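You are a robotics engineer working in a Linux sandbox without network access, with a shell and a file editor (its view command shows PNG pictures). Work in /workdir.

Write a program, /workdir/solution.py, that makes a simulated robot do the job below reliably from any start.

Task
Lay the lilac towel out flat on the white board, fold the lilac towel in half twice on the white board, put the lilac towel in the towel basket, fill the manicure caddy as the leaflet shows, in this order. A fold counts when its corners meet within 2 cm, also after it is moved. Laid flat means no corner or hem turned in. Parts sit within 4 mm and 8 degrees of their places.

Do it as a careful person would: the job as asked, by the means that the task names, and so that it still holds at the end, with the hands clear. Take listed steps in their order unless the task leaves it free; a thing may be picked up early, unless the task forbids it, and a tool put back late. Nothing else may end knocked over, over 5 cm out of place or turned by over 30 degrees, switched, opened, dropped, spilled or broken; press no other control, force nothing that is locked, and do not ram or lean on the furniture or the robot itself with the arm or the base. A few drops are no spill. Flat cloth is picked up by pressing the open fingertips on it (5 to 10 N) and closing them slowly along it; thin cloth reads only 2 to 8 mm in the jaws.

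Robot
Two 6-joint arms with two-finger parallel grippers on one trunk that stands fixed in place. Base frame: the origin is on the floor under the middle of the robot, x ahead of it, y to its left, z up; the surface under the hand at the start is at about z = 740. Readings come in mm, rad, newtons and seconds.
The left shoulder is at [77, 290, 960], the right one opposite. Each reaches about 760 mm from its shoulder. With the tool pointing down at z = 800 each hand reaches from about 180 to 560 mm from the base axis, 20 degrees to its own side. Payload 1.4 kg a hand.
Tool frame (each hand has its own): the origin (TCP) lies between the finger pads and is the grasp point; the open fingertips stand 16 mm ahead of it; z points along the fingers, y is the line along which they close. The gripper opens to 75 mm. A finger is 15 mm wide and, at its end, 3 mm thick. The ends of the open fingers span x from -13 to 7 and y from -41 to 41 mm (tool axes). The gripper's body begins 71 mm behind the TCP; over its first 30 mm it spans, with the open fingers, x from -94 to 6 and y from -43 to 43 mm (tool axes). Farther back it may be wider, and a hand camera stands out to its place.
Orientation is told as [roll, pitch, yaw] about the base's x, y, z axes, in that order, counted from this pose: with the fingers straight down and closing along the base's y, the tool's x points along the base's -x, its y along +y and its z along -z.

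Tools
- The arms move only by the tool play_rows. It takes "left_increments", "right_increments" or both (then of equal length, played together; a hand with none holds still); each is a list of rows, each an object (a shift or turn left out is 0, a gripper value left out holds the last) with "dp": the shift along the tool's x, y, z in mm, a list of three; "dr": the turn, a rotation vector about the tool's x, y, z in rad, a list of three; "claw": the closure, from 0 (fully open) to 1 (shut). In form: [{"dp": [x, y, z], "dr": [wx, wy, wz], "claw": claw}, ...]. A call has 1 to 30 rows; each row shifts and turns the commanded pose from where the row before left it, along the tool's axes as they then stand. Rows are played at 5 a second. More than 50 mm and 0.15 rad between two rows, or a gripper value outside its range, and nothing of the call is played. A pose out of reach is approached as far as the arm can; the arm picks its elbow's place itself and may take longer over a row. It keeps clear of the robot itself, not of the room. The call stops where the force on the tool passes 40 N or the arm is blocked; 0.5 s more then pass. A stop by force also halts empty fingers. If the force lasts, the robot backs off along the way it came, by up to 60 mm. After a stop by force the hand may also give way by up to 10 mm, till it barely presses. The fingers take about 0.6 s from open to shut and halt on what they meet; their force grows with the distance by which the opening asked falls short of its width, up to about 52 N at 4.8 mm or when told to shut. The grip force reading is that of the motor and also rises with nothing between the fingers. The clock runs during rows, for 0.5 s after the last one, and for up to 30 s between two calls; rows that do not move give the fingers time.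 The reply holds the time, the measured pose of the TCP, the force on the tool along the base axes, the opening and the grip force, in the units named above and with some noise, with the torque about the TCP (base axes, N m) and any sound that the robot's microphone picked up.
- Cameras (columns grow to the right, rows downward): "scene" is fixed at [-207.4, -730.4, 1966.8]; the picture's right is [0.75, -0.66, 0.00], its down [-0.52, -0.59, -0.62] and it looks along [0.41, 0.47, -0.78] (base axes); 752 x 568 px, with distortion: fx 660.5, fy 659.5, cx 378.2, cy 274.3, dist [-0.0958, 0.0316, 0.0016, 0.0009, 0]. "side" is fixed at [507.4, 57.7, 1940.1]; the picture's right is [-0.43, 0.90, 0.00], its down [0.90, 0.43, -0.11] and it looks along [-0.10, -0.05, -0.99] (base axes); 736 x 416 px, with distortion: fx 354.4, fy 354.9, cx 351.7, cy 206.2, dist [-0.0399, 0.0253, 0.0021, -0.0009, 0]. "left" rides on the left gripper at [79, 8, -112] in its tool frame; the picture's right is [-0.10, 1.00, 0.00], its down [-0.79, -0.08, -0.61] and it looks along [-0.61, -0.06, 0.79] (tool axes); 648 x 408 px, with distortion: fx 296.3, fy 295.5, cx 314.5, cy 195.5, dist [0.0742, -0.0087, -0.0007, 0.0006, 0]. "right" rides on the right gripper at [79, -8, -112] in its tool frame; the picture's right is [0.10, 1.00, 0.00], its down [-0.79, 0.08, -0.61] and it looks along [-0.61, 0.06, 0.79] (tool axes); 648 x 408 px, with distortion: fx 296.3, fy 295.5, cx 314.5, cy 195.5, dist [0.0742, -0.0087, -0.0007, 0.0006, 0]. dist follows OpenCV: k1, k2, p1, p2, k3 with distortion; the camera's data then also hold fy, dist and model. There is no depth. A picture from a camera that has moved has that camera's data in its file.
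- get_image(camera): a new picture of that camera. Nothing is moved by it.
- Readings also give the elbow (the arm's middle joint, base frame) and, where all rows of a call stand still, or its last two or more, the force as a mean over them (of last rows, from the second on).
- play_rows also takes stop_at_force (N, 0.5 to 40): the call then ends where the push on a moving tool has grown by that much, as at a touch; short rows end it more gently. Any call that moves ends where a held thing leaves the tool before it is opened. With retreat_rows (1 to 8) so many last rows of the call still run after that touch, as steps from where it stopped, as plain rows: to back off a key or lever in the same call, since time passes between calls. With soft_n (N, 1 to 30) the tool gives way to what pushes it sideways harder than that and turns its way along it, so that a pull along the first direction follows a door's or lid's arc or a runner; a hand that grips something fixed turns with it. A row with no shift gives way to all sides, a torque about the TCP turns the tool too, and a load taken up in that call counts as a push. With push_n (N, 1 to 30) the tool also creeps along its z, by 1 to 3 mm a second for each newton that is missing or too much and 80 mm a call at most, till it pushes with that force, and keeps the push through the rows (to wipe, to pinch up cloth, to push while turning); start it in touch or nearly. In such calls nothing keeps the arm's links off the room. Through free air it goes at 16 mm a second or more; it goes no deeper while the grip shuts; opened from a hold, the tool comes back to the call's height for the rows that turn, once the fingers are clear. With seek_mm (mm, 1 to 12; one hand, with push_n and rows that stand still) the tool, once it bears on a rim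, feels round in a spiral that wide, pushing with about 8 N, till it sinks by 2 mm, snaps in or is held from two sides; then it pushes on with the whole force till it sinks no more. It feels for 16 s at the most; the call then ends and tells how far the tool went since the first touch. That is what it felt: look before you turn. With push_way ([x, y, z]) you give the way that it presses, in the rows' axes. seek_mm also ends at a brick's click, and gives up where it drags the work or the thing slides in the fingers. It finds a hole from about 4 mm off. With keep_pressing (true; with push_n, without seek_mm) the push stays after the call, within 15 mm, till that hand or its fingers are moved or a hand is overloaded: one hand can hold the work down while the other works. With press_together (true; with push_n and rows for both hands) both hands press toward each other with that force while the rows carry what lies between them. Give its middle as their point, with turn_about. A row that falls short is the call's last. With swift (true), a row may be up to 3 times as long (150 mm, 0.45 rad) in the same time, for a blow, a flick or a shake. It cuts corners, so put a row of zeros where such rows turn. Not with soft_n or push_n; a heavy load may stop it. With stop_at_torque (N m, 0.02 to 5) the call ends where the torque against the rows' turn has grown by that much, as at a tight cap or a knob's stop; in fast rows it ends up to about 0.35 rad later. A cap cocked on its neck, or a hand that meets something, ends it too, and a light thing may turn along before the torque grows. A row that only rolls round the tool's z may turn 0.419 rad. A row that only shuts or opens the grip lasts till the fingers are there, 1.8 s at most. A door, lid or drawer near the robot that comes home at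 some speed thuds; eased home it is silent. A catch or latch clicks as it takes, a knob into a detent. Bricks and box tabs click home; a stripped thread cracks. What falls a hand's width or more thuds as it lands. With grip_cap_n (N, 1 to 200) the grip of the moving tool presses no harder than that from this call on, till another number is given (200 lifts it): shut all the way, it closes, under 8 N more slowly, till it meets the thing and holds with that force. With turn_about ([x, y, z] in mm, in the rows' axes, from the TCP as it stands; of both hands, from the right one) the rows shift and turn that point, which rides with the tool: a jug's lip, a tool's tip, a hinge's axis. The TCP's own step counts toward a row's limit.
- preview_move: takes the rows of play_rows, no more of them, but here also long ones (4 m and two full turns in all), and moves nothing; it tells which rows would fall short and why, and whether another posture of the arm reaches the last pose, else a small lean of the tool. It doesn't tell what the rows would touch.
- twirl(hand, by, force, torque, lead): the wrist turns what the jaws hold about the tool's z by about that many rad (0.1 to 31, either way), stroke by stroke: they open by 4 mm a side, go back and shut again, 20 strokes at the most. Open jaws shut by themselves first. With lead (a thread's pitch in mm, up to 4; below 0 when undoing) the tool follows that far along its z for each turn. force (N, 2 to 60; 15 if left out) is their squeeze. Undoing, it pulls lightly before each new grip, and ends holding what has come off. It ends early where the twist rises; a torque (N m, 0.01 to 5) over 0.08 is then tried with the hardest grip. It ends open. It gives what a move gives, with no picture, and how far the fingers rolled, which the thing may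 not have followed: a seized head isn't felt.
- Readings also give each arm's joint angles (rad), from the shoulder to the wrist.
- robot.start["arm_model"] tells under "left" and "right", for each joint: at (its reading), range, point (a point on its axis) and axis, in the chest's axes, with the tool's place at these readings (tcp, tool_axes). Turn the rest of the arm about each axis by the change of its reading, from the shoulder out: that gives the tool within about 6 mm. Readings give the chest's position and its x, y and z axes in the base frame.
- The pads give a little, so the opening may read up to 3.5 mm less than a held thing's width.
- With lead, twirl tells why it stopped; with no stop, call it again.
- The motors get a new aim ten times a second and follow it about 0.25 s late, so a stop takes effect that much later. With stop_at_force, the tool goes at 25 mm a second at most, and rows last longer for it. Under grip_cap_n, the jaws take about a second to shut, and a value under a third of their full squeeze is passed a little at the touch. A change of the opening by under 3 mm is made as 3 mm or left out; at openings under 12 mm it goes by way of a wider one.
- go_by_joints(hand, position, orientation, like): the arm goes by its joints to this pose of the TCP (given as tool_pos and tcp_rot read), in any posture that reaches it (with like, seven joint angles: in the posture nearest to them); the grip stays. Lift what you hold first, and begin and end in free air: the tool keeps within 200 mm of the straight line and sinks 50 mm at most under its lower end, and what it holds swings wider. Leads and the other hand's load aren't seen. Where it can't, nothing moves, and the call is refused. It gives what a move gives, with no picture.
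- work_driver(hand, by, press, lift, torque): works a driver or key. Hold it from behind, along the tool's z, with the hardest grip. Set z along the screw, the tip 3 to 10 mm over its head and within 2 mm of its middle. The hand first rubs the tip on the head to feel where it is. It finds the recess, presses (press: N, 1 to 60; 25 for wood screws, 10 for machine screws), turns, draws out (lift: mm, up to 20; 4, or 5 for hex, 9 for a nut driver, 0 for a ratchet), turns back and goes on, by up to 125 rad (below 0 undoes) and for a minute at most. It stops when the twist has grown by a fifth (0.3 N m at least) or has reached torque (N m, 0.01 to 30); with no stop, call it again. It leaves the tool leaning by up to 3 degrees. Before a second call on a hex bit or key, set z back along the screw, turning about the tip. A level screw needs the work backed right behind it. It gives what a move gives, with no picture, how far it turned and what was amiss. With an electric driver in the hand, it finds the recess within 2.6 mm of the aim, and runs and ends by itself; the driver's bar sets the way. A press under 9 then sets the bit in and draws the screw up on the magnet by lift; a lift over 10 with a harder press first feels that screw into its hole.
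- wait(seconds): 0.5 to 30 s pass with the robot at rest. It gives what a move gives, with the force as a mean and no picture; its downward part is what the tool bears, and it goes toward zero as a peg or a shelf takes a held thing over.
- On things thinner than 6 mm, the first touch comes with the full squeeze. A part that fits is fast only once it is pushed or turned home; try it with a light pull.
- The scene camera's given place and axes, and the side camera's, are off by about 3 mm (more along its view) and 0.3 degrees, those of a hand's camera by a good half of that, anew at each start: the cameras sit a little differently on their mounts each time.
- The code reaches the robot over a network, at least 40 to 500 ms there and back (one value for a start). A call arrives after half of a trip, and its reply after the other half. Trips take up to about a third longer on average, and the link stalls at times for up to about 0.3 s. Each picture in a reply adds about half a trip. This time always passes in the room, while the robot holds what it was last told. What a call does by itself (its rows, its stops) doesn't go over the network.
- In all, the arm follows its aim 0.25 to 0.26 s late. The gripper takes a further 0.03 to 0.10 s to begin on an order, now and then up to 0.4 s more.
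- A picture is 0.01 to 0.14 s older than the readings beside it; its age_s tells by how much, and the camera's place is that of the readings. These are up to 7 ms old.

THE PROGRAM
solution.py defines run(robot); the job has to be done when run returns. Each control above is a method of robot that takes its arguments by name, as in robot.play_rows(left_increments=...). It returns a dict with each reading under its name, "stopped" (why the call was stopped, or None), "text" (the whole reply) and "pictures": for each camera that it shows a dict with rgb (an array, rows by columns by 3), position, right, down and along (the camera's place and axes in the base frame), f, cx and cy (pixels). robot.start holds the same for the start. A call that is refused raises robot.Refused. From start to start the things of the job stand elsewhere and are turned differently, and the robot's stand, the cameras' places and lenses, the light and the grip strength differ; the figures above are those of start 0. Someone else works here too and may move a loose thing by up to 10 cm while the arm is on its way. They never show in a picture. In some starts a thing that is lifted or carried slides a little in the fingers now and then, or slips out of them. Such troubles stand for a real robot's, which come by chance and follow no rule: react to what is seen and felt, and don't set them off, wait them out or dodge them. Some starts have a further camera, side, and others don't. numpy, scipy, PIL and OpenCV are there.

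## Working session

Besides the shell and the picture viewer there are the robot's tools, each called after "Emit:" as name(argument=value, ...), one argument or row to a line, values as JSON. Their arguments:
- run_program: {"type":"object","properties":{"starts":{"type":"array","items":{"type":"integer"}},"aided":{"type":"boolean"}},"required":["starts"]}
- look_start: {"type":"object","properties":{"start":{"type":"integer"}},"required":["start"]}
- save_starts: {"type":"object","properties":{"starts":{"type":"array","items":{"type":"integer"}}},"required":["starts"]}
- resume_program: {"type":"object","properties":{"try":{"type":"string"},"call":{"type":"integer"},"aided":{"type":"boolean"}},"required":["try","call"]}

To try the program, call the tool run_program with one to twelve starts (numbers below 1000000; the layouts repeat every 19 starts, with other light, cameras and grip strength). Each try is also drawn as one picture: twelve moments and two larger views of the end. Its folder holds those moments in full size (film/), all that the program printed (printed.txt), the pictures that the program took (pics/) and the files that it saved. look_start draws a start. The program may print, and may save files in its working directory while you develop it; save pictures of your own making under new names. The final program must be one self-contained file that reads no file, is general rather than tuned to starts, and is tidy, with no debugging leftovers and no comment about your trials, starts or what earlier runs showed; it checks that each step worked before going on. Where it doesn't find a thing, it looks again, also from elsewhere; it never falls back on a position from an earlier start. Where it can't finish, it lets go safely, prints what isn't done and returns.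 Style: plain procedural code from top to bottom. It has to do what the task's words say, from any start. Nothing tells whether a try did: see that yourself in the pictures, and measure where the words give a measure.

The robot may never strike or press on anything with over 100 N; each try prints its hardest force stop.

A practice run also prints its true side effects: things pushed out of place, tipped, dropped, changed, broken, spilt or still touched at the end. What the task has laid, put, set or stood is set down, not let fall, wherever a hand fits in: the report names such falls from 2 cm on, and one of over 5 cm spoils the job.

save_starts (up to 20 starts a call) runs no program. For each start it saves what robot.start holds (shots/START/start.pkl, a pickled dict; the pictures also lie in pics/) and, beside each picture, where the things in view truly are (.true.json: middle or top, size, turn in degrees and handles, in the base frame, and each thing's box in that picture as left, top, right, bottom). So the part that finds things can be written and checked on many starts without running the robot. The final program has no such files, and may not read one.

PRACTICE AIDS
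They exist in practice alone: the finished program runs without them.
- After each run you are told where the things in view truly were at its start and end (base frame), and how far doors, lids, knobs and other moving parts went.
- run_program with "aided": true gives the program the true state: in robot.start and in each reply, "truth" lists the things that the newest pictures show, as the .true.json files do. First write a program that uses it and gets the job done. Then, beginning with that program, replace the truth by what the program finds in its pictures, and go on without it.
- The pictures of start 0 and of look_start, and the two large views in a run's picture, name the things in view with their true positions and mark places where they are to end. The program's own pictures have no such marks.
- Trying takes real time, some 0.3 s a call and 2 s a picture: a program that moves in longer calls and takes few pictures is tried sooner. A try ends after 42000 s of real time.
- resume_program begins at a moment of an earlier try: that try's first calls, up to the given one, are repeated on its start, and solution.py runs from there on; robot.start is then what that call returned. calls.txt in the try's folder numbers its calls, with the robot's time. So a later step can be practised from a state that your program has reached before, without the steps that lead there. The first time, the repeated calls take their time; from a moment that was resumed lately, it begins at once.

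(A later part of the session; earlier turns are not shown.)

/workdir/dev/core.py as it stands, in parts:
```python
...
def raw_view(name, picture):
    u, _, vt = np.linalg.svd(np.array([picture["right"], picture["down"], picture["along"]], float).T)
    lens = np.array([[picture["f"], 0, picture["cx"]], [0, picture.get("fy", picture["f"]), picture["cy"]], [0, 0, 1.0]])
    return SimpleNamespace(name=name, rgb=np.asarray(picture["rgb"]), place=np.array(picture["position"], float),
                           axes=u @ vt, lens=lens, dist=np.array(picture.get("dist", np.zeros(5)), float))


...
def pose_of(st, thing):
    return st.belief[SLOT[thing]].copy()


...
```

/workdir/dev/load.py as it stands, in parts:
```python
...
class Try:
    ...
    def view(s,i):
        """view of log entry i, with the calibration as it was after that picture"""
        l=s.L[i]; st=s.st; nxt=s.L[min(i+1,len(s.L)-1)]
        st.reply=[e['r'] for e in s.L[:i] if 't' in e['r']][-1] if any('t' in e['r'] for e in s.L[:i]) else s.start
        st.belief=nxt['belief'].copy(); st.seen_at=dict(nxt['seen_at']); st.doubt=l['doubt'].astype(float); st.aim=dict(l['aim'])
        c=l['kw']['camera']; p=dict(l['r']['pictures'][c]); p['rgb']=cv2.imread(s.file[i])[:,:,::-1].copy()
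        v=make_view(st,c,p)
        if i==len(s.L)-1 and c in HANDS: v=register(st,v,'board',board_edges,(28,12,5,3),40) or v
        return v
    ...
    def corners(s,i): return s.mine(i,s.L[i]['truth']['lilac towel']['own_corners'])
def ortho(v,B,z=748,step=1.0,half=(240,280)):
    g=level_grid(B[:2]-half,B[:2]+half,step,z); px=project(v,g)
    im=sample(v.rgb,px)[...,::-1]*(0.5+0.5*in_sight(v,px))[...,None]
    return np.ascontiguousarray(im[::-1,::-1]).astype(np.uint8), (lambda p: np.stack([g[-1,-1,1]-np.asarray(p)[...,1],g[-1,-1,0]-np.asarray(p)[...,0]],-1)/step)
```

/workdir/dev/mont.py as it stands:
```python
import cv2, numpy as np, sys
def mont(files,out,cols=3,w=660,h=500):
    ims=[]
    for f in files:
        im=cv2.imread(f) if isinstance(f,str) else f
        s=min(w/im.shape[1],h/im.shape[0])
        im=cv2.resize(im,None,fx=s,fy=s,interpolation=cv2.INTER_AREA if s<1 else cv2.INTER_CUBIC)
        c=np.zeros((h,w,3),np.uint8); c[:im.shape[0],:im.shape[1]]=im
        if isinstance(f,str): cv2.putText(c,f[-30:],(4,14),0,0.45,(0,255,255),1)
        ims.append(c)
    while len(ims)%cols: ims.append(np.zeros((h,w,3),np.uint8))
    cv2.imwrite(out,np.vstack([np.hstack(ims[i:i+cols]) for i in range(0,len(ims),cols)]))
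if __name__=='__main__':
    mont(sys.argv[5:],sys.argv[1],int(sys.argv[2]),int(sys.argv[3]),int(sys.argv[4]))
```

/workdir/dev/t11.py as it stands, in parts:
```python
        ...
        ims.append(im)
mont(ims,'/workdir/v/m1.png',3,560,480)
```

Emit:
run_program(
  starts=[12,13,14,15,16,17,18,0,3,6,8,9],
  aided=true,
)

```text
start 12: the program ran to its end; ended at 409 s after 206 calls; force stops 0; side effects: none; picture: runs/006_start12/film.png
truly, at the start (base frame, mm): lilac towel middle [513.0, -53.0, 763.0], its own corners [[437.0, 25.0, 748.0], [428.0, -103.0, 748.0], [589.0, -93.0, 748.0], [524.0, 34.0, 748.0]], 32% lying open; white board top [471.0, -54.0, 744.0], turned -88.0 degrees; towel basket top [442.0, -452.0, 745.0], turned -92.0 degrees; manicure caddy middle [579.0, 328.0, 753.0], turned 10.0 degrees; base coat bottle middle [291.0, 299.0, 776.0], turned 155.0 degrees; red lacquer bottle middle [362.0, 358.0, 780.0], turned -14.0 degrees; plum lacquer bottle middle [407.0, 375.0, 780.0], turned 11.0 degrees; top coat bottle middle [290.0, 412.0, 776.0], turned -108.0 degrees; remover bottle middle [414.0, 230.0, 789.0], turned -90.0 degrees; cuticle oil bottle middle [289.0, 238.0, 781.0], turned 99.0 degrees; hand cream pot middle [414.0, 305.0, 771.0], turned -90.0 degrees; white board middle [471.0, -54.0, 742.0], turned -88.0 degrees; bottle tray middle [381.0, 305.0, 744.0], turned -90.0 degrees; towel basket middle [442.0, -452.0, 762.0], turned -92.0 degrees
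truly, at the end (base frame, mm): lilac towel middle [461.0, -62.0, 749.0], its own corners [[329.0, -248.0, 749.0], [333.0, 114.0, 750.0], [595.0, 118.0, 764.0], [601.0, -222.0, 748.0]], 93% lying open; white board top [471.0, -55.0, 744.0], turned -88.0 degrees; towel basket top [442.0, -452.0, 745.0], turned -92.0 degrees; manicure caddy middle [579.0, 328.0, 753.0], turned 10.0 degrees; base coat bottle middle [291.0, 299.0, 776.0], turned 155.0 degrees; red lacquer bottle middle [362.0, 358.0, 780.0], turned -14.0 degrees; plum lacquer bottle middle [407.0, 375.0, 780.0], turned 11.0 degrees; top coat bottle middle [290.0, 412.0, 776.0], turned -108.0 degrees; remover bottle middle [414.0, 230.0, 789.0], turned -90.0 degrees; cuticle oil bottle middle [289.0, 238.0, 781.0], turned 99.0 degrees; hand cream pot middle [414.0, 305.0, 771.0], turned -90.0 degrees; bottle tray middle [381.0, 305.0, 744.0], turned -90.0 degrees; towel basket middle [442.0, -452.0, 762.0], turned -92.0 degrees; white board middle [471.0, -55.0, 742.0], turned -88.0 degrees

start 13: the program ran to its end; ended at 380 s after 208 calls; force stops 0; side effects: none; picture: runs/006_start13/film.png
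truly, at the start (base frame, mm): lilac towel middle [430.0, -9.0, 763.0], its own corners [[355.0, 69.0, 748.0], [345.0, -59.0, 748.0], [506.0, -49.0, 748.0], [441.0, 78.0, 748.0]], 31% lying open; white board top [388.0, -10.0, 744.0], turned -88.0 degrees; towel basket top [323.0, -389.0, 745.0], turned -91.0 degrees; manicure caddy middle [498.0, 423.0, 753.0], turned 83.0 degrees; base coat bottle middle [191.0, 249.0, 776.0], turned 126.0 degrees; red lacquer bottle middle [243.0, 440.0, 780.0], turned -90.0 degrees; plum lacquer bottle middle [243.0, 269.0, 780.0], turned -90.0 degrees; top coat bottle middle [243.0, 384.0, 780.0], turned -90.0 degrees; remover bottle middle [314.0, 280.0, 789.0], turned -90.0 degrees; cuticle oil bottle middle [314.0, 430.0, 785.0], turned -90.0 degrees; hand cream pot middle [314.0, 355.0, 771.0], turned -90.0 degrees; white board middle [388.0, -10.0, 742.0], turned -88.0 degrees; bottle tray middle [280.0, 355.0, 744.0], turned -90.0 degrees; towel basket middle [323.0, -389.0, 762.0], turned -91.0 degrees; manicure leaflet middle [708.0, 305.0, 873.0], turned -94.0 degrees
truly, at the end (base frame, mm): lilac towel middle [439.0, -20.0, 749.0], its own corners [[325.0, -204.0, 748.0], [303.0, 161.0, 750.0], [574.0, 157.0, 748.0], [511.0, -194.0, 748.0]], 94% lying open; white board top [388.0, -11.0, 744.0], turned -88.0 degrees; towel basket top [323.0, -389.0, 745.0], turned -91.0 degrees; manicure caddy middle [498.0, 423.0, 753.0], turned 83.0 degrees; base coat bottle middle [191.0, 249.0, 776.0], turned 126.0 degrees; red lacquer bottle middle [243.0, 440.0, 780.0], turned -90.0 degrees; plum lacquer bottle middle [243.0, 269.0, 780.0], turned -90.0 degrees; top coat bottle middle [243.0, 384.0, 780.0], turned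 -90.0 degrees; remover bottle middle [314.0, 280.0, 789.0], turned -90.0 degrees; cuticle oil bottle middle [314.0, 430.0, 785.0], turned -90.0 degrees; hand cream pot middle [314.0, 355.0, 771.0], turned -90.0 degrees; towel basket middle [323.0, -389.0, 762.0], turned -91.0 degrees; bottle tray middle [280.0, 355.0, 744.0], turned -90.0 degrees; white board middle [388.0, -11.0, 742.0], turned -88.0 degrees

start 14: the program ran to its end; ended at 265 s after 157 calls; force stops 0; side effects: none; picture: runs/006_start14/film.png
truly, at the start (base frame, mm): lilac towel middle [518.0, -62.0, 763.0], its own corners [[449.0, 23.0, 748.0], [428.0, -104.0, 748.0], [590.0, -109.0, 748.0], [536.0, 24.0, 748.0]], 32% lying open; white board top [475.0, -59.0, 744.0], turned -93.0 degrees; towel basket top [450.0, -435.0, 745.0], turned -90.0 degrees; manicure caddy middle [555.0, 358.0, 753.0], turned 83.0 degrees; base coat bottle middle [359.0, 400.0, 780.0], turned -40.0 degrees; red lacquer bottle middle [291.0, 231.0, 776.0], turned -41.0 degrees; plum lacquer bottle middle [343.0, 219.0, 780.0], turned -90.0 degrees; top coat bottle middle [449.0, 432.0, 776.0], turned 43.0 degrees; remover bottle middle [342.0, 301.0, 789.0], turned -53.0 degrees; cuticle oil bottle middle [414.0, 380.0, 785.0], turned -90.0 degrees; hand cream pot middle [414.0, 305.0, 771.0], turned -90.0 degrees; white board middle [475.0, -59.0, 742.0], turned -93.0 degrees; bottle tray middle [380.0, 305.0, 744.0], turned -90.0 degrees; towel basket middle [450.0, -435.0, 762.0], turned -90.0 degrees
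truly, at the end (base frame, mm): lilac towel middle [459.0, -72.0, 748.0], its own corners [[295.0, -222.0, 748.0], [357.0, 132.0, 748.0], [624.0, 77.0, 748.0], [558.0, -262.0, 753.0]], 96% lying open; white board top [475.0, -59.0, 744.0], turned -93.0 degrees; towel basket top [450.0, -435.0, 745.0], turned -90.0 degrees; manicure caddy middle [555.0, 358.0, 753.0], turned 83.0 degrees; base coat bottle middle [359.0, 400.0, 780.0], turned -40.0 degrees; red lacquer bottle middle [291.0, 231.0, 776.0], turned -41.0 degrees; plum lacquer bottle middle [343.0, 219.0, 780.0], turned -90.0 degrees; top coat bottle middle [449.0, 432.0, 776.0], turned 43.0 degrees; remover bottle middle [342.0, 301.0, 789.0], turned -53.0 degrees; cuticle oil bottle middle [414.0, 380.0, 785.0], turned -90.0 degrees; hand cream pot middle [414.0, 305.0, 771.0], turned -90.0 degrees; bottle tray middle [380.0, 305.0, 744.0], turned -90.0 degrees; towel basket middle [450.0, -435.0, 762.0], turned -90.0 degrees; white board middle [475.0, -59.0, 742.0], turned -93.0 degrees

start 15: the program ran to its end; ended at 210 s after 104 calls; force stops 0; side effects: none; picture: runs/006_start15/film.png
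truly, at the start (base frame, mm): lilac towel middle [569.0, 2.0, 763.0], its own corners [[496.0, 83.0, 748.0], [483.0, -46.0, 748.0], [644.0, -41.0, 748.0], [583.0, 88.0, 748.0]], 31% lying open; white board top [527.0, 2.0, 744.0], turned -90.0 degrees; towel basket top [499.0, -405.0, 745.0], turned -89.0 degrees; manicure caddy middle [628.0, 373.0, 753.0], turned -80.0 degrees; base coat bottle middle [393.0, 327.0, 780.0], turned -90.0 degrees; red lacquer bottle middle [393.0, 440.0, 780.0], turned -90.0 degrees; plum lacquer bottle middle [393.0, 270.0, 780.0], turned -90.0 degrees; top coat bottle middle [388.0, 396.0, 780.0], turned -118.0 degrees; remover bottle middle [464.0, 280.0, 789.0], turned -90.0 degrees; cuticle oil bottle middle [482.0, 447.0, 785.0], turned 5.0 degrees; hand cream pot middle [464.0, 355.0, 771.0], turned -90.0 degrees; white board middle [527.0, 2.0, 742.0], turned -90.0 degrees; bottle tray middle [430.0, 355.0, 744.0], turned -90.0 degrees; towel basket middle [499.0, -405.0, 762.0], turned -89.0 degrees
truly, at the end (base frame, mm): lilac towel middle [500.0, 11.0, 749.0], its own corners [[590.0, -171.0, 748.0], [591.0, 194.0, 748.0], [362.0, 184.0, 750.0], [359.0, -164.0, 748.0]], 88% lying open; white board top [527.0, 2.0, 744.0], turned -90.0 degrees; towel basket top [499.0, -405.0, 745.0], turned -89.0 degrees; manicure caddy middle [628.0, 373.0, 753.0], turned -80.0 degrees; base coat bottle middle [393.0, 327.0, 780.0], turned -90.0 degrees; red lacquer bottle middle [393.0, 440.0, 780.0], turned -90.0 degrees; plum lacquer bottle middle [393.0, 270.0, 780.0], turned -90.0 degrees; top coat bottle middle [388.0, 396.0, 780.0], turned -118.0 degrees; remover bottle middle [464.0, 280.0, 789.0], turned -90.0 degrees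; cuticle oil bottle middle [482.0, 447.0, 785.0], turned 5.0 degrees; hand cream pot middle [464.0, 355.0, 771.0], turned -90.0 degrees; bottle tray middle [430.0, 355.0, 744.0], turned -90.0 degrees; towel basket middle [499.0, -405.0, 762.0], turned -89.0 degrees

start 16: the program ran to its end; ended at 165 s after 91 calls; force stops 0; side effects: none; picture: runs/006_start16/film.png
truly, at the start (base frame, mm): lilac towel middle [562.0, -61.0, 763.0], its own corners [[484.0, 15.0, 748.0], [479.0, -114.0, 748.0], [639.0, -98.0, 748.0], [570.0, 27.0, 748.0]], 32% lying open; white board top [520.0, -63.0, 744.0], turned -86.0 degrees; towel basket top [482.0, -449.0, 745.0], turned -92.0 degrees; manicure caddy middle [615.0, 298.0, 753.0], turned -85.0 degrees; base coat bottle middle [340.0, 232.0, 776.0], turned 171.0 degrees; red lacquer bottle middle [393.0, 390.0, 780.0], turned -90.0 degrees; plum lacquer bottle middle [357.0, 432.0, 776.0], turned -179.0 degrees; top coat bottle middle [392.0, 300.0, 780.0], turned 45.0 degrees; remover bottle middle [464.0, 230.0, 789.0], turned -90.0 degrees; cuticle oil bottle middle [464.0, 380.0, 785.0], turned -90.0 degrees; hand cream pot middle [464.0, 305.0, 771.0], turned -90.0 degrees; bottle tray middle [430.0, 305.0, 744.0], turned -90.0 degrees; white board middle [520.0, -63.0, 742.0], turned -86.0 degrees; towel basket middle [482.0, -449.0, 762.0], turned -92.0 degrees
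truly, at the end (base frame, mm): lilac towel middle [572.0, 10.0, 757.0], its own corners [[452.0, -63.0, 754.0], [591.0, 66.0, 768.0], [569.0, -68.0, 753.0], [522.0, -161.0, 749.0]], 46% lying open; white board top [520.0, -63.0, 744.0], turned -86.0 degrees; towel basket top [482.0, -449.0, 745.0], turned -92.0 degrees; manicure caddy middle [615.0, 298.0, 753.0], turned -85.0 degrees; base coat bottle middle [340.0, 232.0, 776.0], turned 171.0 degrees; red lacquer bottle middle [393.0, 390.0, 780.0], turned -90.0 degrees; plum lacquer bottle middle [357.0, 432.0, 776.0], turned -179.0 degrees; top coat bottle middle [392.0, 300.0, 780.0], turned 45.0 degrees; remover bottle middle [464.0, 230.0, 789.0], turned -90.0 degrees; cuticle oil bottle middle [464.0, 380.0, 785.0], turned -90.0 degrees; hand cream pot middle [464.0, 305.0, 771.0], turned -90.0 degrees; bottle tray middle [430.0, 305.0, 744.0], turned -90.0 degrees; towel basket middle [482.0, -449.0, 762.0], turned -92.0 degrees; white board middle [520.0, -63.0, 742.0], turned -86.0 degrees

start 17: the program ran to its end; ended at 208 s after 105 calls; force stops 0; side effects: none; picture: runs/006_start17/film.png
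truly, at the start (base frame, mm): lilac towel middle [423.0, 79.0, 763.0], its own corners [[347.0, 156.0, 748.0], [338.0, 28.0, 748.0], [499.0, 39.0, 748.0], [433.0, 166.0, 748.0]], 31% lying open; white board top [381.0, 77.0, 744.0], turned -88.0 degrees; towel basket top [345.0, -292.0, 745.0], turned -91.0 degrees; manicure caddy middle [490.0, 520.0, 753.0], turned 77.0 degrees; base coat bottle middle [190.0, 430.0, 776.0], turned -9.0 degrees; red lacquer bottle middle [283.0, 524.0, 780.0], turned -106.0 degrees; plum lacquer bottle middle [243.0, 370.0, 780.0], turned -90.0 degrees; top coat bottle middle [246.0, 414.0, 780.0], turned 105.0 degrees; remover bottle middle [314.0, 380.0, 789.0], turned -90.0 degrees; cuticle oil bottle middle [335.0, 526.0, 785.0], turned -24.0 degrees; hand cream pot middle [314.0, 455.0, 771.0], turned -90.0 degrees; white board middle [381.0, 77.0, 742.0], turned -88.0 degrees; bottle tray middle [280.0, 455.0, 744.0], turned -90.0 degrees; towel basket middle [345.0, -292.0, 762.0], turned -91.0 degrees
truly, at the end (base frame, mm): lilac towel middle [459.0, 67.0, 756.0], its own corners [[549.0, -84.0, 768.0], [529.0, 248.0, 748.0], [289.0, 149.0, 754.0], [533.0, -89.0, 748.0]], 55% lying open; white board top [381.0, 77.0, 744.0], turned -88.0 degrees; towel basket top [345.0, -292.0, 745.0], turned -91.0 degrees; manicure caddy middle [490.0, 520.0, 753.0], turned 77.0 degrees; base coat bottle middle [190.0, 430.0, 776.0], turned -9.0 degrees; red lacquer bottle middle [283.0, 524.0, 780.0], turned -106.0 degrees; plum lacquer bottle middle [243.0, 370.0, 780.0], turned -90.0 degrees; top coat bottle middle [246.0, 414.0, 780.0], turned 105.0 degrees; remover bottle middle [314.0, 380.0, 789.0], turned -90.0 degrees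; cuticle oil bottle middle [335.0, 526.0, 785.0], turned -24.0 degrees; hand cream pot middle [314.0, 455.0, 771.0], turned -90.0 degrees; towel basket middle [345.0, -292.0, 762.0], turned -91.0 degrees; bottle tray middle [280.0, 455.0, 744.0], turned -90.0 degrees; white board middle [381.0, 77.0, 742.0], turned -88.0 degrees

start 18: the program ran to its end; ended at 186 s after 85 calls; force stops 0; side effects: none; picture: runs/006_start18/film.png
truly, at the start (base frame, mm): lilac towel middle [522.0, 23.0, 763.0], its own corners [[450.0, 105.0, 748.0], [435.0, -23.0, 748.0], [596.0, -20.0, 748.0], [537.0, 110.0, 748.0]], 31% lying open; white board top [480.0, 24.0, 744.0], turned -91.0 degrees; towel basket top [443.0, -355.0, 745.0], turned -91.0 degrees; manicure caddy middle [584.0, 400.0, 753.0], turned -87.0 degrees; base coat bottle middle [360.0, 492.0, 780.0], turned 61.0 degrees; red lacquer bottle middle [292.0, 290.0, 776.0], turned 139.0 degrees; plum lacquer bottle middle [290.0, 406.0, 776.0], turned 152.0 degrees; top coat bottle middle [343.0, 434.0, 780.0], turned -90.0 degrees; remover bottle middle [353.0, 367.0, 789.0], turned 94.0 degrees; cuticle oil bottle middle [414.0, 480.0, 785.0], turned -90.0 degrees; hand cream pot middle [414.0, 405.0, 771.0], turned -90.0 degrees; bottle tray middle [380.0, 405.0, 744.0], turned -90.0 degrees; white board middle [480.0, 24.0, 742.0], turned -91.0 degrees; towel basket middle [443.0, -355.0, 762.0], turned -91.0 degrees
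truly, at the end (base frame, mm): lilac towel middle [518.0, 58.0, 759.0], its own corners [[406.0, 8.0, 748.0], [523.0, 145.0, 751.0], [479.0, 18.0, 767.0], [474.0, -119.0, 749.0]], 37% lying open; white board top [480.0, 24.0, 744.0], turned -91.0 degrees; towel basket top [443.0, -355.0, 745.0], turned -91.0 degrees; manicure caddy middle [584.0, 400.0, 753.0], turned -87.0 degrees; base coat bottle middle [360.0, 492.0, 780.0], turned 61.0 degrees; red lacquer bottle middle [292.0, 290.0, 776.0], turned 139.0 degrees; plum lacquer bottle middle [290.0, 406.0, 776.0], turned 152.0 degrees; top coat bottle middle [343.0, 434.0, 780.0], turned -90.0 degrees; remover bottle middle [353.0, 367.0, 789.0], turned 94.0 degrees; cuticle oil bottle middle [414.0, 480.0, 785.0], turned -90.0 degrees; hand cream pot middle [414.0, 405.0, 771.0], turned -90.0 degrees; bottle tray middle [380.0, 405.0, 744.0], turned -90.0 degrees; towel basket middle [443.0, -355.0, 762.0], turned -91.0 degrees; white board middle [480.0, 24.0, 742.0], turned -91.0 degrees

start 0: the program ran to its end; ended at 223 s after 106 calls; force stops 0; side effects: none; picture: runs/006_start0/film.png
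truly, at the start (base frame, mm): lilac towel middle [522.0, -68.0, 763.0], its own corners [[450.0, 14.0, 748.0], [434.0, -114.0, 748.0], [596.0, -112.0, 748.0], [537.0, 18.0, 748.0]], 31% lying open; white board top [480.0, -68.0, 744.0], turned -91.0 degrees; towel basket top [441.0, -447.0, 745.0], turned -94.0 degrees; manicure caddy middle [568.0, 299.0, 753.0], turned -86.0 degrees; base coat bottle middle [343.0, 276.0, 780.0], turned -90.0 degrees; red lacquer bottle middle [323.0, 384.0, 780.0], turned 168.0 degrees; plum lacquer bottle middle [291.0, 256.0, 776.0], turned -20.0 degrees; top coat bottle middle [390.0, 433.0, 776.0], turned 117.0 degrees; remover bottle middle [414.0, 230.0, 789.0], turned -90.0 degrees; cuticle oil bottle middle [397.0, 367.0, 785.0], turned 113.0 degrees; hand cream pot middle [414.0, 305.0, 771.0], turned -90.0 degrees; white board middle [480.0, -68.0, 742.0], turned -91.0 degrees; bottle tray middle [380.0, 305.0, 744.0], turned -90.0 degrees; towel basket middle [441.0, -447.0, 762.0], turned -94.0 degrees
truly, at the end (base frame, mm): lilac towel middle [468.0, -48.0, 751.0], its own corners [[321.0, -203.0, 748.0], [338.0, 100.0, 783.0], [573.0, -22.0, 753.0], [590.0, -224.0, 755.0]], 79% lying open; white board top [480.0, -68.0, 744.0], turned -91.0 degrees; towel basket top [441.0, -447.0, 745.0], turned -94.0 degrees; manicure caddy middle [568.0, 299.0, 753.0], turned -86.0 degrees; base coat bottle middle [343.0, 276.0, 780.0], turned -90.0 degrees; red lacquer bottle middle [323.0, 384.0, 780.0], turned 168.0 degrees; plum lacquer bottle middle [291.0, 256.0, 776.0], turned -20.0 degrees; top coat bottle middle [390.0, 433.0, 776.0], turned 117.0 degrees; remover bottle middle [414.0, 230.0, 789.0], turned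 -90.0 degrees; cuticle oil bottle middle [397.0, 367.0, 785.0], turned 113.0 degrees; hand cream pot middle [414.0, 305.0, 771.0], turned -90.0 degrees; bottle tray middle [380.0, 305.0, 744.0], turned -90.0 degrees; towel basket middle [441.0, -447.0, 762.0], turned -94.0 degrees; white board middle [480.0, -68.0, 742.0], turned -91.0 degrees

start 3: the program ran to its end; ended at 242 s after 102 calls; force stops 0; side effects: none; picture: runs/006_start3/film.png
truly, at the start (base frame, mm): lilac towel middle [573.0, -79.0, 763.0], its own corners [[499.0, 2.0, 748.0], [486.0, -127.0, 748.0], [648.0, -121.0, 748.0], [586.0, 8.0, 748.0]], 31% lying open; white board top [531.0, -79.0, 744.0], turned -90.0 degrees; towel basket top [483.0, -445.0, 745.0], turned -94.0 degrees; manicure caddy middle [627.0, 321.0, 753.0], turned -83.0 degrees; base coat bottle middle [393.0, 276.0, 780.0], turned -90.0 degrees; red lacquer bottle middle [382.0, 378.0, 780.0], turned 76.0 degrees; plum lacquer bottle middle [393.0, 219.0, 780.0], turned -90.0 degrees; top coat bottle middle [341.0, 229.0, 776.0], turned -116.0 degrees; remover bottle middle [464.0, 230.0, 789.0], turned -90.0 degrees; cuticle oil bottle middle [464.0, 380.0, 785.0], turned -90.0 degrees; hand cream pot middle [455.0, 301.0, 771.0], turned -100.0 degrees; white board middle [531.0, -79.0, 742.0], turned -90.0 degrees; bottle tray middle [430.0, 305.0, 744.0], turned -90.0 degrees; towel basket middle [483.0, -445.0, 762.0], turned -94.0 degrees
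truly, at the end (base frame, mm): lilac towel middle [497.0, -71.0, 748.0], its own corners [[627.0, -253.0, 748.0], [627.0, 116.0, 748.0], [363.0, 106.0, 760.0], [357.0, -248.0, 748.0]], 97% lying open; white board top [531.0, -79.0, 744.0], turned -90.0 degrees; towel basket top [483.0, -445.0, 745.0], turned -94.0 degrees; manicure caddy middle [627.0, 321.0, 753.0], turned -83.0 degrees; base coat bottle middle [393.0, 276.0, 780.0], turned -90.0 degrees; red lacquer bottle middle [382.0, 378.0, 780.0], turned 76.0 degrees; plum lacquer bottle middle [393.0, 219.0, 780.0], turned -90.0 degrees; top coat bottle middle [341.0, 229.0, 776.0], turned -116.0 degrees; remover bottle middle [464.0, 230.0, 789.0], turned -90.0 degrees; cuticle oil bottle middle [464.0, 380.0, 785.0], turned -90.0 degrees; hand cream pot middle [455.0, 301.0, 771.0], turned -100.0 degrees; bottle tray middle [430.0, 305.0, 744.0], turned -90.0 degrees; towel basket middle [483.0, -445.0, 762.0], turned -94.0 degrees; white board middle [531.0, -79.0, 742.0], turned -90.0 degrees

start 6: the program ran to its end; ended at 204 s after 99 calls; force stops 0; side effects: none; picture: runs/006_start6/film.png
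truly, at the start (base frame, mm): lilac towel middle [410.0, -21.0, 763.0], its own corners [[335.0, 58.0, 748.0], [325.0, -70.0, 748.0], [486.0, -61.0, 748.0], [422.0, 66.0, 748.0]], 31% lying open; white board top [368.0, -22.0, 744.0], turned -89.0 degrees; towel basket top [343.0, -398.0, 745.0], turned -89.0 degrees; manicure caddy middle [499.0, 412.0, 753.0], turned -91.0 degrees; base coat bottle middle [243.0, 326.0, 780.0], turned -90.0 degrees; red lacquer bottle middle [243.0, 440.0, 780.0], turned -90.0 degrees; plum lacquer bottle middle [243.0, 269.0, 780.0], turned -90.0 degrees; top coat bottle middle [243.0, 383.0, 780.0], turned -90.0 degrees; remover bottle middle [314.0, 280.0, 789.0], turned -90.0 degrees; cuticle oil bottle middle [314.0, 430.0, 785.0], turned -90.0 degrees; hand cream pot middle [314.0, 355.0, 771.0], turned -90.0 degrees; white board middle [368.0, -22.0, 742.0], turned -89.0 degrees; bottle tray middle [280.0, 355.0, 744.0], turned -90.0 degrees; manicure leaflet middle [690.0, 248.0, 873.0], turned -88.0 degrees; towel basket middle [343.0, -398.0, 762.0], turned -89.0 degrees
truly, at the end (base frame, mm): lilac towel middle [406.0, -39.0, 748.0], its own corners [[302.0, -234.0, 748.0], [257.0, 129.0, 748.0], [525.0, 146.0, 760.0], [563.0, -204.0, 748.0]], 97% lying open; white board top [368.0, -22.0, 744.0], turned -89.0 degrees; towel basket top [343.0, -398.0, 745.0], turned -89.0 degrees; manicure caddy middle [499.0, 412.0, 753.0], turned -91.0 degrees; base coat bottle middle [243.0, 326.0, 780.0], turned -90.0 degrees; red lacquer bottle middle [243.0, 440.0, 780.0], turned -90.0 degrees; plum lacquer bottle middle [243.0, 269.0, 780.0], turned -90.0 degrees; top coat bottle middle [243.0, 383.0, 780.0], turned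 -90.0 degrees; remover bottle middle [314.0, 280.0, 789.0], turned -90.0 degrees; cuticle oil bottle middle [314.0, 430.0, 785.0], turned -90.0 degrees; hand cream pot middle [314.0, 355.0, 771.0], turned -90.0 degrees; bottle tray middle [280.0, 355.0, 744.0], turned -90.0 degrees; towel basket middle [343.0, -398.0, 762.0], turned -89.0 degrees; white board middle [368.0, -22.0, 742.0], turned -89.0 degrees; manicure leaflet middle [690.0, 248.0, 873.0], turned -88.0 degrees

start 8: the program ran to its end; ended at 160 s after 66 calls; force stops 1, the hardest at 56 N; side effects: none; picture: runs/006_start8/film.png
truly, at the start (base frame, mm): lilac towel middle [522.0, 90.0, 763.0], its own corners [[449.0, 170.0, 748.0], [436.0, 42.0, 748.0], [597.0, 48.0, 748.0], [536.0, 176.0, 748.0]], 31% lying open; white board top [480.0, 90.0, 744.0], turned -90.0 degrees; towel basket top [437.0, -302.0, 745.0], turned -92.0 degrees; manicure caddy middle [592.0, 502.0, 753.0], turned -106.0 degrees; base coat bottle middle [290.0, 343.0, 776.0], turned 102.0 degrees; red lacquer bottle middle [354.0, 532.0, 780.0], turned -163.0 degrees; plum lacquer bottle middle [332.0, 370.0, 780.0], turned -93.0 degrees; top coat bottle middle [343.0, 483.0, 780.0], turned -90.0 degrees; remover bottle middle [414.0, 380.0, 789.0], turned -90.0 degrees; cuticle oil bottle middle [414.0, 530.0, 785.0], turned -90.0 degrees; hand cream pot middle [414.0, 455.0, 771.0], turned -90.0 degrees; bottle tray middle [380.0, 455.0, 744.0], turned -90.0 degrees; white board middle [480.0, 90.0, 742.0], turned -90.0 degrees; towel basket middle [437.0, -302.0, 762.0], turned -92.0 degrees
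truly, at the end (base frame, mm): lilac towel middle [521.0, 167.0, 757.0], its own corners [[346.0, 250.0, 751.0], [537.0, 227.0, 770.0], [499.0, 88.0, 753.0], [449.0, 0.0, 749.0]], 55% lying open; white board top [480.0, 90.0, 744.0], turned -90.0 degrees; towel basket top [437.0, -302.0, 745.0], turned -92.0 degrees; manicure caddy middle [592.0, 502.0, 753.0], turned -106.0 degrees; base coat bottle middle [290.0, 343.0, 776.0], turned 102.0 degrees; red lacquer bottle middle [354.0, 532.0, 780.0], turned -163.0 degrees; plum lacquer bottle middle [332.0, 370.0, 780.0], turned -93.0 degrees; top coat bottle middle [343.0, 483.0, 780.0], turned -90.0 degrees; remover bottle middle [414.0, 380.0, 789.0], turned -90.0 degrees; cuticle oil bottle middle [414.0, 530.0, 785.0], turned -90.0 degrees; hand cream pot middle [414.0, 455.0, 771.0], turned -90.0 degrees; towel basket middle [437.0, -302.0, 762.0], turned -92.0 degrees; bottle tray middle [380.0, 455.0, 744.0], turned -90.0 degrees; white board middle [480.0, 90.0, 742.0], turned -90.0 degrees
Traceback (most recent call last):
  File "solution.py", line 771, in experiment
    body(st)
    ~~~~^^^^
  File "solution.py", line 904, in body
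    two_hands(st,pair,away=START%2 if k==0 else C[list(pair),0].mean()>C[:,0].mean())
    ~~~~~~~~~^^^^^^^^^^^^^^^^^^^^^^^^^^^^^^^^^^^^^^^^^^^^^^^^^^^^^^^^^^^^^^^^^^^^^^^^
  File "solution.py", line 841, in two_hands
    poses[h]=best[1]; say('  pinch',h,best[2],best[0])
                                      ~~~~^^^
IndexError: tuple index out of range

start 9: the program ran to its end; ended at 152 s after 91 calls; force stops 2, the hardest at 47 N; side effects: none; picture: runs/006_start9/film.png
truly, at the start (base frame, mm): lilac towel middle [411.0, 32.0, 763.0], its own corners [[336.0, 110.0, 748.0], [326.0, -18.0, 748.0], [487.0, -8.0, 748.0], [422.0, 119.0, 748.0]], 31% lying open; white board top [369.0, 31.0, 744.0], turned -88.0 degrees; towel basket top [331.0, -347.0, 745.0], turned -86.0 degrees; manicure caddy middle [484.0, 443.0, 753.0], turned -84.0 degrees; base coat bottle middle [191.0, 385.0, 776.0], turned -140.0 degrees; red lacquer bottle middle [269.0, 534.0, 776.0], turned 61.0 degrees; plum lacquer bottle middle [243.0, 319.0, 780.0], turned -90.0 degrees; top coat bottle middle [261.0, 465.0, 780.0], turned -42.0 degrees; remover bottle middle [314.0, 330.0, 789.0], turned -90.0 degrees; cuticle oil bottle middle [314.0, 480.0, 785.0], turned -90.0 degrees; hand cream pot middle [314.0, 405.0, 771.0], turned -90.0 degrees; white board middle [369.0, 31.0, 742.0], turned -88.0 degrees; bottle tray middle [280.0, 405.0, 744.0], turned -90.0 degrees; towel basket middle [331.0, -347.0, 762.0], turned -86.0 degrees
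truly, at the end (base frame, mm): lilac towel middle [418.0, 115.0, 759.0], its own corners [[290.0, 53.0, 748.0], [374.0, 195.0, 765.0], [436.0, 30.0, 760.0], [392.0, -43.0, 754.0]], 41% lying open; white board top [369.0, 31.0, 744.0], turned -88.0 degrees; towel basket top [331.0, -347.0, 745.0], turned -86.0 degrees; manicure caddy middle [484.0, 443.0, 753.0], turned -84.0 degrees; base coat bottle middle [191.0, 385.0, 776.0], turned -140.0 degrees; red lacquer bottle middle [269.0, 534.0, 776.0], turned 61.0 degrees; plum lacquer bottle middle [243.0, 319.0, 780.0], turned -90.0 degrees; top coat bottle middle [261.0, 465.0, 780.0], turned -42.0 degrees; remover bottle middle [314.0, 330.0, 789.0], turned -90.0 degrees; cuticle oil bottle middle [314.0, 480.0, 785.0], turned -90.0 degrees; hand cream pot middle [314.0, 405.0, 771.0], turned -90.0 degrees; towel basket middle [331.0, -347.0, 762.0], turned -86.0 degrees; bottle tray middle [280.0, 405.0, 744.0], turned -90.0 degrees; white board middle [369.0, 31.0, 742.0], turned -88.0 degrees; manicure leaflet middle [715.0, 289.0, 873.0], turned -93.0 degrees
```

```bash
cd /workdir; grep -h "!!" runs/006_start*/res.txt | cut -c1-230; for k in 12 9 16; do echo == $k; grep -v "TEST\|near\|pressed" runs/006_start$k/res.txt | cut -c1-250 | head -22; done; cat > dev/states.py <<'E'
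from load import *
run=sys.argv[1]; ims=[]; n=int(sys.argv[2]) if len(sys.argv)>2 else 4
for d in sorted(glob.glob(f'/workdir/runs/{run}_start*'),key=lambda d:int(d.split('start')[-1])):
    T=Try(d); row=[]
    for i in T.shots:
        l=T.L[i]
        if l['kw']['camera']=='right' and [e['r'] for e in T.L[:i] if 't' in e['r']][-1]['right_grip_width']<0.5 and l['r']['pictures']['right']['position'][2]>1030 and l['tag']!='':
            v=T.view(i); im,to=ortho(v,pose_of(T.st,'board'),step=2.0)
            for m,p in enumerate(T.corners(i)): u=tuple(np.int32(to(p))); cv2.circle(im,u,2,(0,200,0),1); cv2.putText(im,str(m),u,0,0.4,(0,120,0),1)
            cv2.putText(im,'%d #%d'%(T.k,i+1),(3,14),0,0.5,(0,0,200),1); row.append(im)
    ims+=(row+[np.zeros((10,10,3),np.uint8)]*n)[:n]
mont(ims,'/workdir/v/m1.png',2*n,240,206)
E
python3 dev/states.py 006
```

```text
   !! call 144 state None ["left hand out of reach, approached as far as the arm can: row 2 (row 2: the arm would meet the robot's body; short by 8.0 mm and 0.017 rad)"]
   !! call 151 state None ["left hand out of reach, approached as far as the arm can: row 8 (row 8: the arm would meet the robot's body; short by 12.0 mm and 0.017 rad)"]
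   !! call 153 state None ["left hand out of reach, approached as far as the arm can: row 1 (row 1: the arm would meet the robot's body; short by 10.0 mm and 0.017 rad)"]
   !! call 109 state None ["left hand out of reach, approached as far as the arm can: row 6 (row 6: the arm would meet the robot's body; short by 6.0 mm and 0.0 rad)"]
   !! call 110 state None ["left hand out of reach, approached as far as the arm can: row 1 (row 1: the arm would meet the robot's body; short by 5.0 mm and 0.0 rad)"]
   !! call 111 state None ["left hand out of reach, approached as far as the arm can: row 1 (row 1: the arm would meet the robot's body; short by 6.0 mm and 0.0 rad)"]
   !! call 112 state None ["left hand out of reach, approached as far as the arm can: row 1 (row 1: the arm would meet the robot's body; short by 3.0 mm and 0.0 rad)"]
   !! call 113 state None ["left hand out of reach, approached as far as the arm can: row 1 (row 1: the arm would meet the robot's body; short by 10.0 mm and 0.017 rad)"]
   !! call 120 state None ["left hand out of reach, approached as far as the arm can: row 10 (row 10: the arm would meet the robot's body; short by 12.0 mm and 0.0 rad)"]
   !! call 145 state None ["left hand out of reach, approached as far as the arm can: row 2 (row 2: the arm would meet the robot's body; short by 9.0 mm and 0.035 rad)"]
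   !! call 152 state None ["left hand out of reach, approached as far as the arm can: row 10 (row 10: the arm would meet the robot's body; short by 9.0 mm and 0.0 rad)"]
   !! call 154 state None ["left hand out of reach, approached as far as the arm can: row 1 (row 1: the arm would meet the robot's body; short by 11.0 mm and 0.035 rad)", "right hand out of reach, approached as far as the arm can:
   !! call 121 state None ["right hand out of reach, approached as far as the arm can: row 5 (row 5: the arm would meet the robot's body; short by 6.0 mm and 0.0 rad)"]
   !! call 122 state None ["right hand out of reach, approached as far as the arm can: row 1 (row 1: the arm would meet the robot's body; short by 4.0 mm and 0.0 rad)"]
   !! call 123 state None ["right hand out of reach, approached as far as the arm can: row 1 (row 1: the arm would meet the robot's body; short by 4.0 mm and 0.0 rad)"]
   !! call 124 state None ["right hand out of reach, approached as far as the arm can: row 2 (row 2: the arm would meet the robot's body; short by 6.0 mm and 0.0 rad)"]
   !! call 125 state None ["right hand out of reach, approached as far as the arm can: row 1 (row 1: the arm would meet the robot's body; short by 12.0 mm and 0.035 rad)"]
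   !! call 132 state None ["right hand out of reach, approached as far as the arm can: row 8 (row 8: the arm would meet the robot's body; short by 8.0 mm and 0.0 rad)"]
   !! call 26 state None ['left hand out of reach, approached as far as the arm can: row 12 (row 12: the arm would meet the other arm; short by 25.0 mm and 0.035 rad)', 'right hand out of reach, approached as far as the arm can: r
   !! call 29 state stopped in row 2 (left hand): the arm was blocked (arm near the other arm); the commanded pose is now the measured one []
   !! call 30 state None ['left hand out of reach, approached as far as the arm can: row 1 (row 1: the arm would meet the other arm; short by 7.0 mm and 0.0 rad)']
   !! call 31 state stopped in row 2 (left hand): the arm was blocked (arm near the other arm); the commanded pose is now the measured one []
   !! call 32 state None ['left hand out of reach, approached as far as the arm can: row 2 (row 2: the arm would meet the other arm; short by 4.0 mm and 0.0 rad)']
   !! call 33 state stopped in row 2 (left hand): the arm was blocked (arm near the other arm); the commanded pose is now the measured one ['left hand out of reach, approached as far as the arm can: row 1 (row 1: the arm would mee
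   !! call 48 state None ['left hand out of reach, approached as far as the arm can: row 12 (row 12: the arm would meet the other arm; short by 29.0 mm and 0.052 rad)', 'right hand out of reach, approached as far as the arm can: r
   !! call 51 state None ['left hand out of reach, approached as far as the arm can: row 1 (row 1: the arm would meet the other arm; short by 5.0 mm and 0.0 rad)']
   !! call 52 state None ['left hand out of reach, approached as far as the arm can: row 1 (row 1: the arm would meet the other arm; short by 11.0 mm and 0.0 rad)']
   !! call 53 state None ['left hand out of reach, approached as far as the arm can: row 1 (row 1: the arm would meet the other arm; short by 12.0 mm and 0.0 rad)']
   !! call 54 state None ['left hand out of reach, approached as far as the arm can: row 2 (row 2: the arm would meet the other arm; short by 5.0 mm and 0.0 rad)']
   !! call 55 state None ['left hand out of reach, approached as far as the arm can: row 1 (row 1: the arm would meet the other arm; short by 19.0 mm and 0.017 rad)']
   !! call 57 state None ['right hand out of reach, approached as far as the arm can: row 1 (row 1: the arm would meet the other arm; short by 4.0 mm and 0.0 rad)']
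   !! call 60 lift2 None ['right hand out of reach, approached as far as the arm can: row 2 (row 2: the arm would meet the other arm; short by 11.0 mm and 0.0 rad)']
   !! call 70 state None ['left hand out of reach, approached as far as the arm can: row 12 (row 12: the arm would meet the other arm; short by 24.0 mm and 0.035 rad)', 'right hand out of reach, approached as far as the arm can: r
   !! call 73 state stopped in row 2 (left hand): the arm was blocked (arm near the other arm); the commanded pose is now the measured one []
   !! call 74 state None ['left hand out of reach, approached as far as the arm can: row 1 (row 1: the arm would meet the other arm; short by 6.0 mm and 0.0 rad)']
   !! call 75 state stopped in row 1 (left hand): the arm was blocked (arm near the other arm); the commanded pose is now the measured one []
   !! call 76 state None ['left hand out of reach, approached as far as the arm can: row 2 (row 2: the arm would meet the other arm; short by 4.0 mm and 0.0 rad)']
   !! call 77 state stopped in row 2 (left hand): the arm was blocked (arm near the other arm); the commanded pose is now the measured one ['left hand out of reach, approached as far as the arm can: row 1 (row 1: the arm would mee
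   !! call 43 state stopped in row 5 (left hand): the force on the tool passed its limit at 56 N (the readings are from after the stop); the commanded pose is now the measured one []
   !! call 29 state None ["right hand out of reach, approached as far as the arm can: row 9 (row 9: the arm would meet the robot's body; short by 7.0 mm and 0.017 rad)"]
   !! call 32 state None ["right hand out of reach, approached as far as the arm can: row 7 (row 7: the arm would meet the robot's body; short by 7.0 mm and 0.017 rad)"]
   !! call 33 state None ["right hand out of reach, approached as far as the arm can: row 1 (row 1: the arm would meet the robot's body; short by 8.0 mm and 0.035 rad)"]
   !! call 36 lift2 None ['left hand out of reach, approached as far as the arm can: row 2 (row 2: the arm would meet the other arm; short by 16.0 mm and 0.07 rad)']
   !! call 38 lift2 None ['right hand out of reach, approached as far as the arm can: row 2 (row 2: the arm would meet the other arm; short by 11.0 mm and 0.0 rad)']
   !! call 39 lift2 stopped in row 7 (left hand): the force on the tool passed its limit at 47 N (the readings are from after the stop) (hand on the other arm); the commanded pose is now the measured one []
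   !! call 40 lift2 stopped in row 9 (left hand): the force on the tool passed its limit at 42 N (the readings are from after the stop) (hand on the other arm); the commanded pose is now the measured one []
   !! call 48 state None ['left hand out of reach, approached as far as the arm can: row 13 (row 13: the arm would meet the other arm; short by 8.0 mm and 0.035 rad)']
   !! call 51 state None ['left hand out of reach, approached as far as the arm can: row 2 (row 2: the arm would meet the other arm; short by 12.0 mm and 0.017 rad)']
   !! call 55 state stopped in row 1 (right hand): the arm was blocked (arm near the robot's body); the commanded pose is now the measured one []
   !! call 57 state None ['right hand out of reach, approached as far as the arm can: row 1 (row 1: the arm would meet the other arm; short by 4.0 mm and 0.0 rad)']
   !! call 58 lift2 stopped in row 1 (left hand): the arm was blocked (arm near the other arm); the commanded pose is now the measured one ['right hand out of reach, approached as far as the arm can: row 1 (row 1: the arm would me
   !! call 70 state None ['left hand out of reach, approached as far as the arm can: row 13 (row 13: the arm would meet the other arm; short by 9.0 mm and 0.035 rad)', 'right hand out of reach, approached as far as the arm can: ro
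   !! call 73 state None ['left hand out of reach, approached as far as the arm can: row 2 (row 2: the arm would meet the other arm; short by 10.0 mm and 0.017 rad)']
   !! call 74 state None ['left hand out of reach, approached as far as the arm can: row 1 (row 1: the arm would meet the other arm; short by 3.0 mm and 0.0 rad)']
   !! call 77 state stopped in row 3 (right hand): the arm was blocked (arm near the robot's body); the commanded pose is now the measured one []
   !! call 79 state stopped in row 1 (left hand): the arm was blocked (arm near the other arm); the commanded pose is now the measured one []
   !! call 80 lift2 stopped in row 3 (left hand): the arm was blocked (arm near the other arm); the commanded pose is now the measured one ['right hand out of reach, approached as far as the arm can: row 2 (row 2: the arm would me
   !! call 82 lift2 None ['right hand out of reach, approached as far as the arm can: row 1 (row 1: the arm would meet the other arm; short by 4.0 mm and 0.0 rad)']
   !! call 83 lift2 None ['right hand out of reach, approached as far as the arm can: row 1 (row 1: the arm would meet the other arm; short by 19.0 mm and 0.017 rad)']
== 12
surveyed #7 t=17 real=58 open=0.32
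lift1 #14 t=31 real=172 open=0.33 | r [445.3 -89.  862.8] w=2.6 F=[0.3, -0.5, -1.7] corner1 in tool [ 3.  -1.8  5.1]
laid1 #16 t=40 real=262 open=0.41 | r [538.8 105.  774.5] w=2.0 F=[-3.0, -2.2, 2.7] corner1 in tool [ 6.1 -8.4  7.4]
state #25 t=62 real=353 open=0.44
[[429.0, -184.0, 748.0], [543.0, 119.0, 756.0], [499.0, -126.0, 754.0], [462.0, -164.0, 748.0]]
  pinch left 68 0.14666666666666672
  pinch right 90 5.551115123125783e-17
lift2 #33 t=77 real=475 open=0.32 | l [529.3 102.9 857.7] w=3.3 F=[1.3, 0.0, 0.0] corner1 in tool [-4.7 -2.9 15.7] | r [ 442.5 -169.8  864.8] w=7.6 F=[-0.9, -0.6, -1.9] corner0 in tool [ 16.6  -9.8 -18.4]
hang #34 t=80 real=501 open=0.28 | l [ 512.5   86.1 1083.3] w=3.0 F=[1.9, -0.6, 0.5] corner1 in tool [ 0.  -2.1 16.5] | r [ 527.8 -182.  1085. ] w=7.6 F=[-2.1, 1.2, -2.1] corner0 in tool [ 17.4  -4.  -21.2]
  stretch 284 280.8 [-1.5, 0.9, -0.9] [2.9, 1.5, 0.5] [3.0, 7.6]
  stretch 300 298.0 [2.1, -1.1, 0.5] [1.0, -0.2, 0.1] [3.0, 7.6]
  stretch 316 307.4 [2.2, -3.8, 0.1] [1.1, 1.0, 0.1] [3.0, 7.6]
  stretch 332 312.2 [2.6, -3.6, 1.2] [-1.0, 2.4, -1.4] [3.0, 7.6]
[[514.0, -229.0, 1092.0], [522.0, 109.0, 1073.0], [549.0, -95.0, 1044.0], [552.0, -203.0, 1056.0]]
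laid2 #42 t=97 real=667 open=0.41 | l [336.   94.7 768.1] w=3.0 F=[0.6, -2.5, 0.5] corner1 in tool [-3.4 -2.6 14. ] | r [ 358.2 -208.6  774.1] w=7.6 F=[1.5, -0.1, 6.7] corner3 in tool [ -1.7 -23.   18.6]
state #51 t=118 real=765 open=0.48
[[334.0, -246.0, 785.0], [312.0, 101.0, 750.0], [429.0, -112.0, 760.0], [358.0, -268.0, 755.0]]
  pinch left 112 0.14666666666666672
  pinch right 90 5.551115123125783e-17
lift2 #60 t=135 real=938 open=0.31 | l [323.5  79.  866.7] w=4.0 F=[0.3, 0.5, -1.5] corner1 in tool [12.7  0.9 12. ] | r [ 346.6 -231.8  866.5] w=8.2 F=[-1.4, -0.5, -2.5] corner0 in tool [  7.2   2.9 -16. ]
hang #61 t=138 real=989 open=0.28 | l [ 514.6   96.6 1087.2] w=4.0 F=[-5.1, 2.6, -4.3] corner1 in tool [12.  -2.1 12.6] | r [ 523.7 -196.2 1082.3] w=7.9 F=[-3.7, -0.5, -3.5] corner0 in tool [  7.9   3.1 -16.3]
  stretch 311 305.2 [5.2, -2.1, 4.4] [1.7, 1.6, 0.8] [4.0, 7.9]
== 9
surveyed #7 t=14 real=45 open=0.31
lift1 #14 t=26 real=145 open=0.3 | r [333.7 -15.2 859. ] w=7.5 F=[-1.4, -0.3, -0.5] corner1 in tool [16.5 -0.8  8. ]
laid1 #16 t=34 real=236 open=0.4 | r [425.7 184.3 776. ] w=7.2 F=[-2.0, -2.7, 0.4] corner1 in tool [14.  -5.7  7.7]
state #25 t=53 real=313 open=0.42
[[282.0, 54.0, 748.0], [411.0, 172.0, 761.0], [425.0, 32.0, 761.0], [385.0, -46.0, 754.0]]
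  pinch left 68 0.14666666666666672
  pinch right 90 5.551115123125783e-17
   !! call 29 state None ["right hand out of reach, approached as far as the arm can: row 9 (row 9: the arm would meet the robot's body; short by 7.0 mm and 0.017 rad)"]
   !! call 32 state None ["right hand out of reach, approached as far as the arm can: row 7 (row 7: the arm would meet the robot's body; short by 7.0 mm and 0.017 rad)"]
   !! call 33 state None ["right hand out of reach, approached as far as the arm can: row 1 (row 1: the arm would meet the robot's body; short by 8.0 mm and 0.035 rad)"]
lift2 #35 t=68 real=435 open=0.42 | l [407.5 152.4 849. ] w=0.0 F=[-0.2, -0.4, -1.2] corner1 in tool [19.3 15.7 88. ] | r [291.8  43.4 871.7] w=0.0 F=[0.4, 2.3, -1.7] corner0 in tool [ 52.5   6.6 112.7]
   !! call 36 lift2 None ['left hand out of reach, approached as far as the arm can: row 2 (row 2: the arm would meet the other arm; short by 16.0 mm and 0.07 rad)']
   !! call 38 lift2 None ['right hand out of reach, approached as far as the arm can: row 2 (row 2: the arm would meet the other arm; short by 11.0 mm and 0.0 rad)']
   !! call 39 lift2 stopped in row 7 (left hand): the force on the tool passed its limit at 47 N (the readings are from after the stop) (hand on the other arm); the commanded pose is now the measured one []
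   !! call 40 lift2 stopped in row 9 (left hand): the force on the tool passed its limit at 42 N (the readings are from after the stop) (hand on the other arm); the commanded pose is now the measured one []
state #47 t=88 real=496 open=0.42
[[282.0, 53.0, 748.0], [399.0, 167.0, 759.0], [426.0, 30.0, 761.0], [386.0, -45.0, 754.0]]
  pinch left 112 0.1966666666666666
  pinch right 90 5.551115123125783e-17
   !! call 48 state None ['left hand out of reach, approached as far as the arm can: row 13 (row 13: the arm would meet the other arm; short by 8.0 mm and 0.035 rad)']
   !! call 51 state None ['left hand out of reach, approached as far as the arm can: row 2 (row 2: the arm would meet the other arm; short by 12.0 mm and 0.017 rad)']
   !! call 57 state None ['right hand out of reach, approached as far as the arm can: row 1 (row 1: the arm would meet the other arm; short by 4.0 mm and 0.0 rad)']
== 16
surveyed #7 t=16 real=47 open=0.32
lift1 #14 t=29 real=147 open=0.31 | r [ 487.4 -100.5  862.3] w=2.3 F=[0.5, -1.0, -2.0] corner1 in tool [ 13.1 -11.4  32.4]
laid1 #16 t=37 real=220 open=0.44 | r [575.8  94.4 778.4] w=2.3 F=[-2.7, -2.5, 2.4] corner1 in tool [  3.7 -23.3   9. ]
state #25 t=58 real=301 open=0.46
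[[451.0, -61.0, 754.0], [591.0, 68.0, 768.0], [568.0, -66.0, 753.0], [521.0, -159.0, 749.0]]
  pinch left 45 0.6500000000000001
  pinch right 90 5.551115123125783e-17
   !! call 26 state None ['left hand out of reach, approached as far as the arm can: row 12 (row 12: the arm would meet the other arm; short by 25.0 mm and 0.035 rad)', 'right hand out of reach, approached as far as the arm can: row 12 (row 12: the a
   !! call 30 state None ['left hand out of reach, approached as far as the arm can: row 1 (row 1: the arm would meet the other arm; short by 7.0 mm and 0.0 rad)']
   !! call 32 state None ['left hand out of reach, approached as far as the arm can: row 2 (row 2: the arm would meet the other arm; short by 4.0 mm and 0.0 rad)']
lift2 #35 t=72 real=340 open=0.46 | l [568.9  78.5 949.6] w=0.0 F=[2.0, -1.9, -1.4] corner1 in tool [109.9 -10.  146.4] | r [464.5 -81.3 944.2] w=0.0 F=[-4.9, -1.9, -1.5] corner0 in tool [ 63.4  24.5 179.2]
state #47 t=95 real=401 open=0.46
[[452.0, -61.0, 754.0], [591.0, 67.0, 768.0], [569.0, -67.0, 753.0], [522.0, -159.0, 749.0]]
  pinch left 45 0.6500000000000001
  pinch right 90 5.551115123125783e-17
   !! call 48 state None ['left hand out of reach, approached as far as the arm can: row 12 (row 12: the arm would meet the other arm; short by 29.0 mm and 0.052 rad)', 'right hand out of reach, approached as far as the arm can: row 12 (row 12: the a
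   !! call 51 state None ['left hand out of reach, approached as far as the arm can: row 1 (row 1: the arm would meet the other arm; short by 5.0 mm and 0.0 rad)']
   !! call 52 state None ['left hand out of reach, approached as far as the arm can: row 1 (row 1: the arm would meet the other arm; short by 11.0 mm and 0.0 rad)']
   !! call 53 state None ['left hand out of reach, approached as far as the arm can: row 1 (row 1: the arm would meet the other arm; short by 12.0 mm and 0.0 rad)']
   !! call 54 state None ['left hand out of reach, approached as far as the arm can: row 2 (row 2: the arm would meet the other arm; short by 5.0 mm and 0.0 rad)']
   !! call 55 state None ['left hand out of reach, approached as far as the arm can: row 1 (row 1: the arm would meet the other arm; short by 19.0 mm and 0.017 rad)']
   !! call 57 state None ['right hand out of reach, approached as far as the arm can: row 1 (row 1: the arm would meet the other arm; short by 4.0 mm and 0.0 rad)']
```

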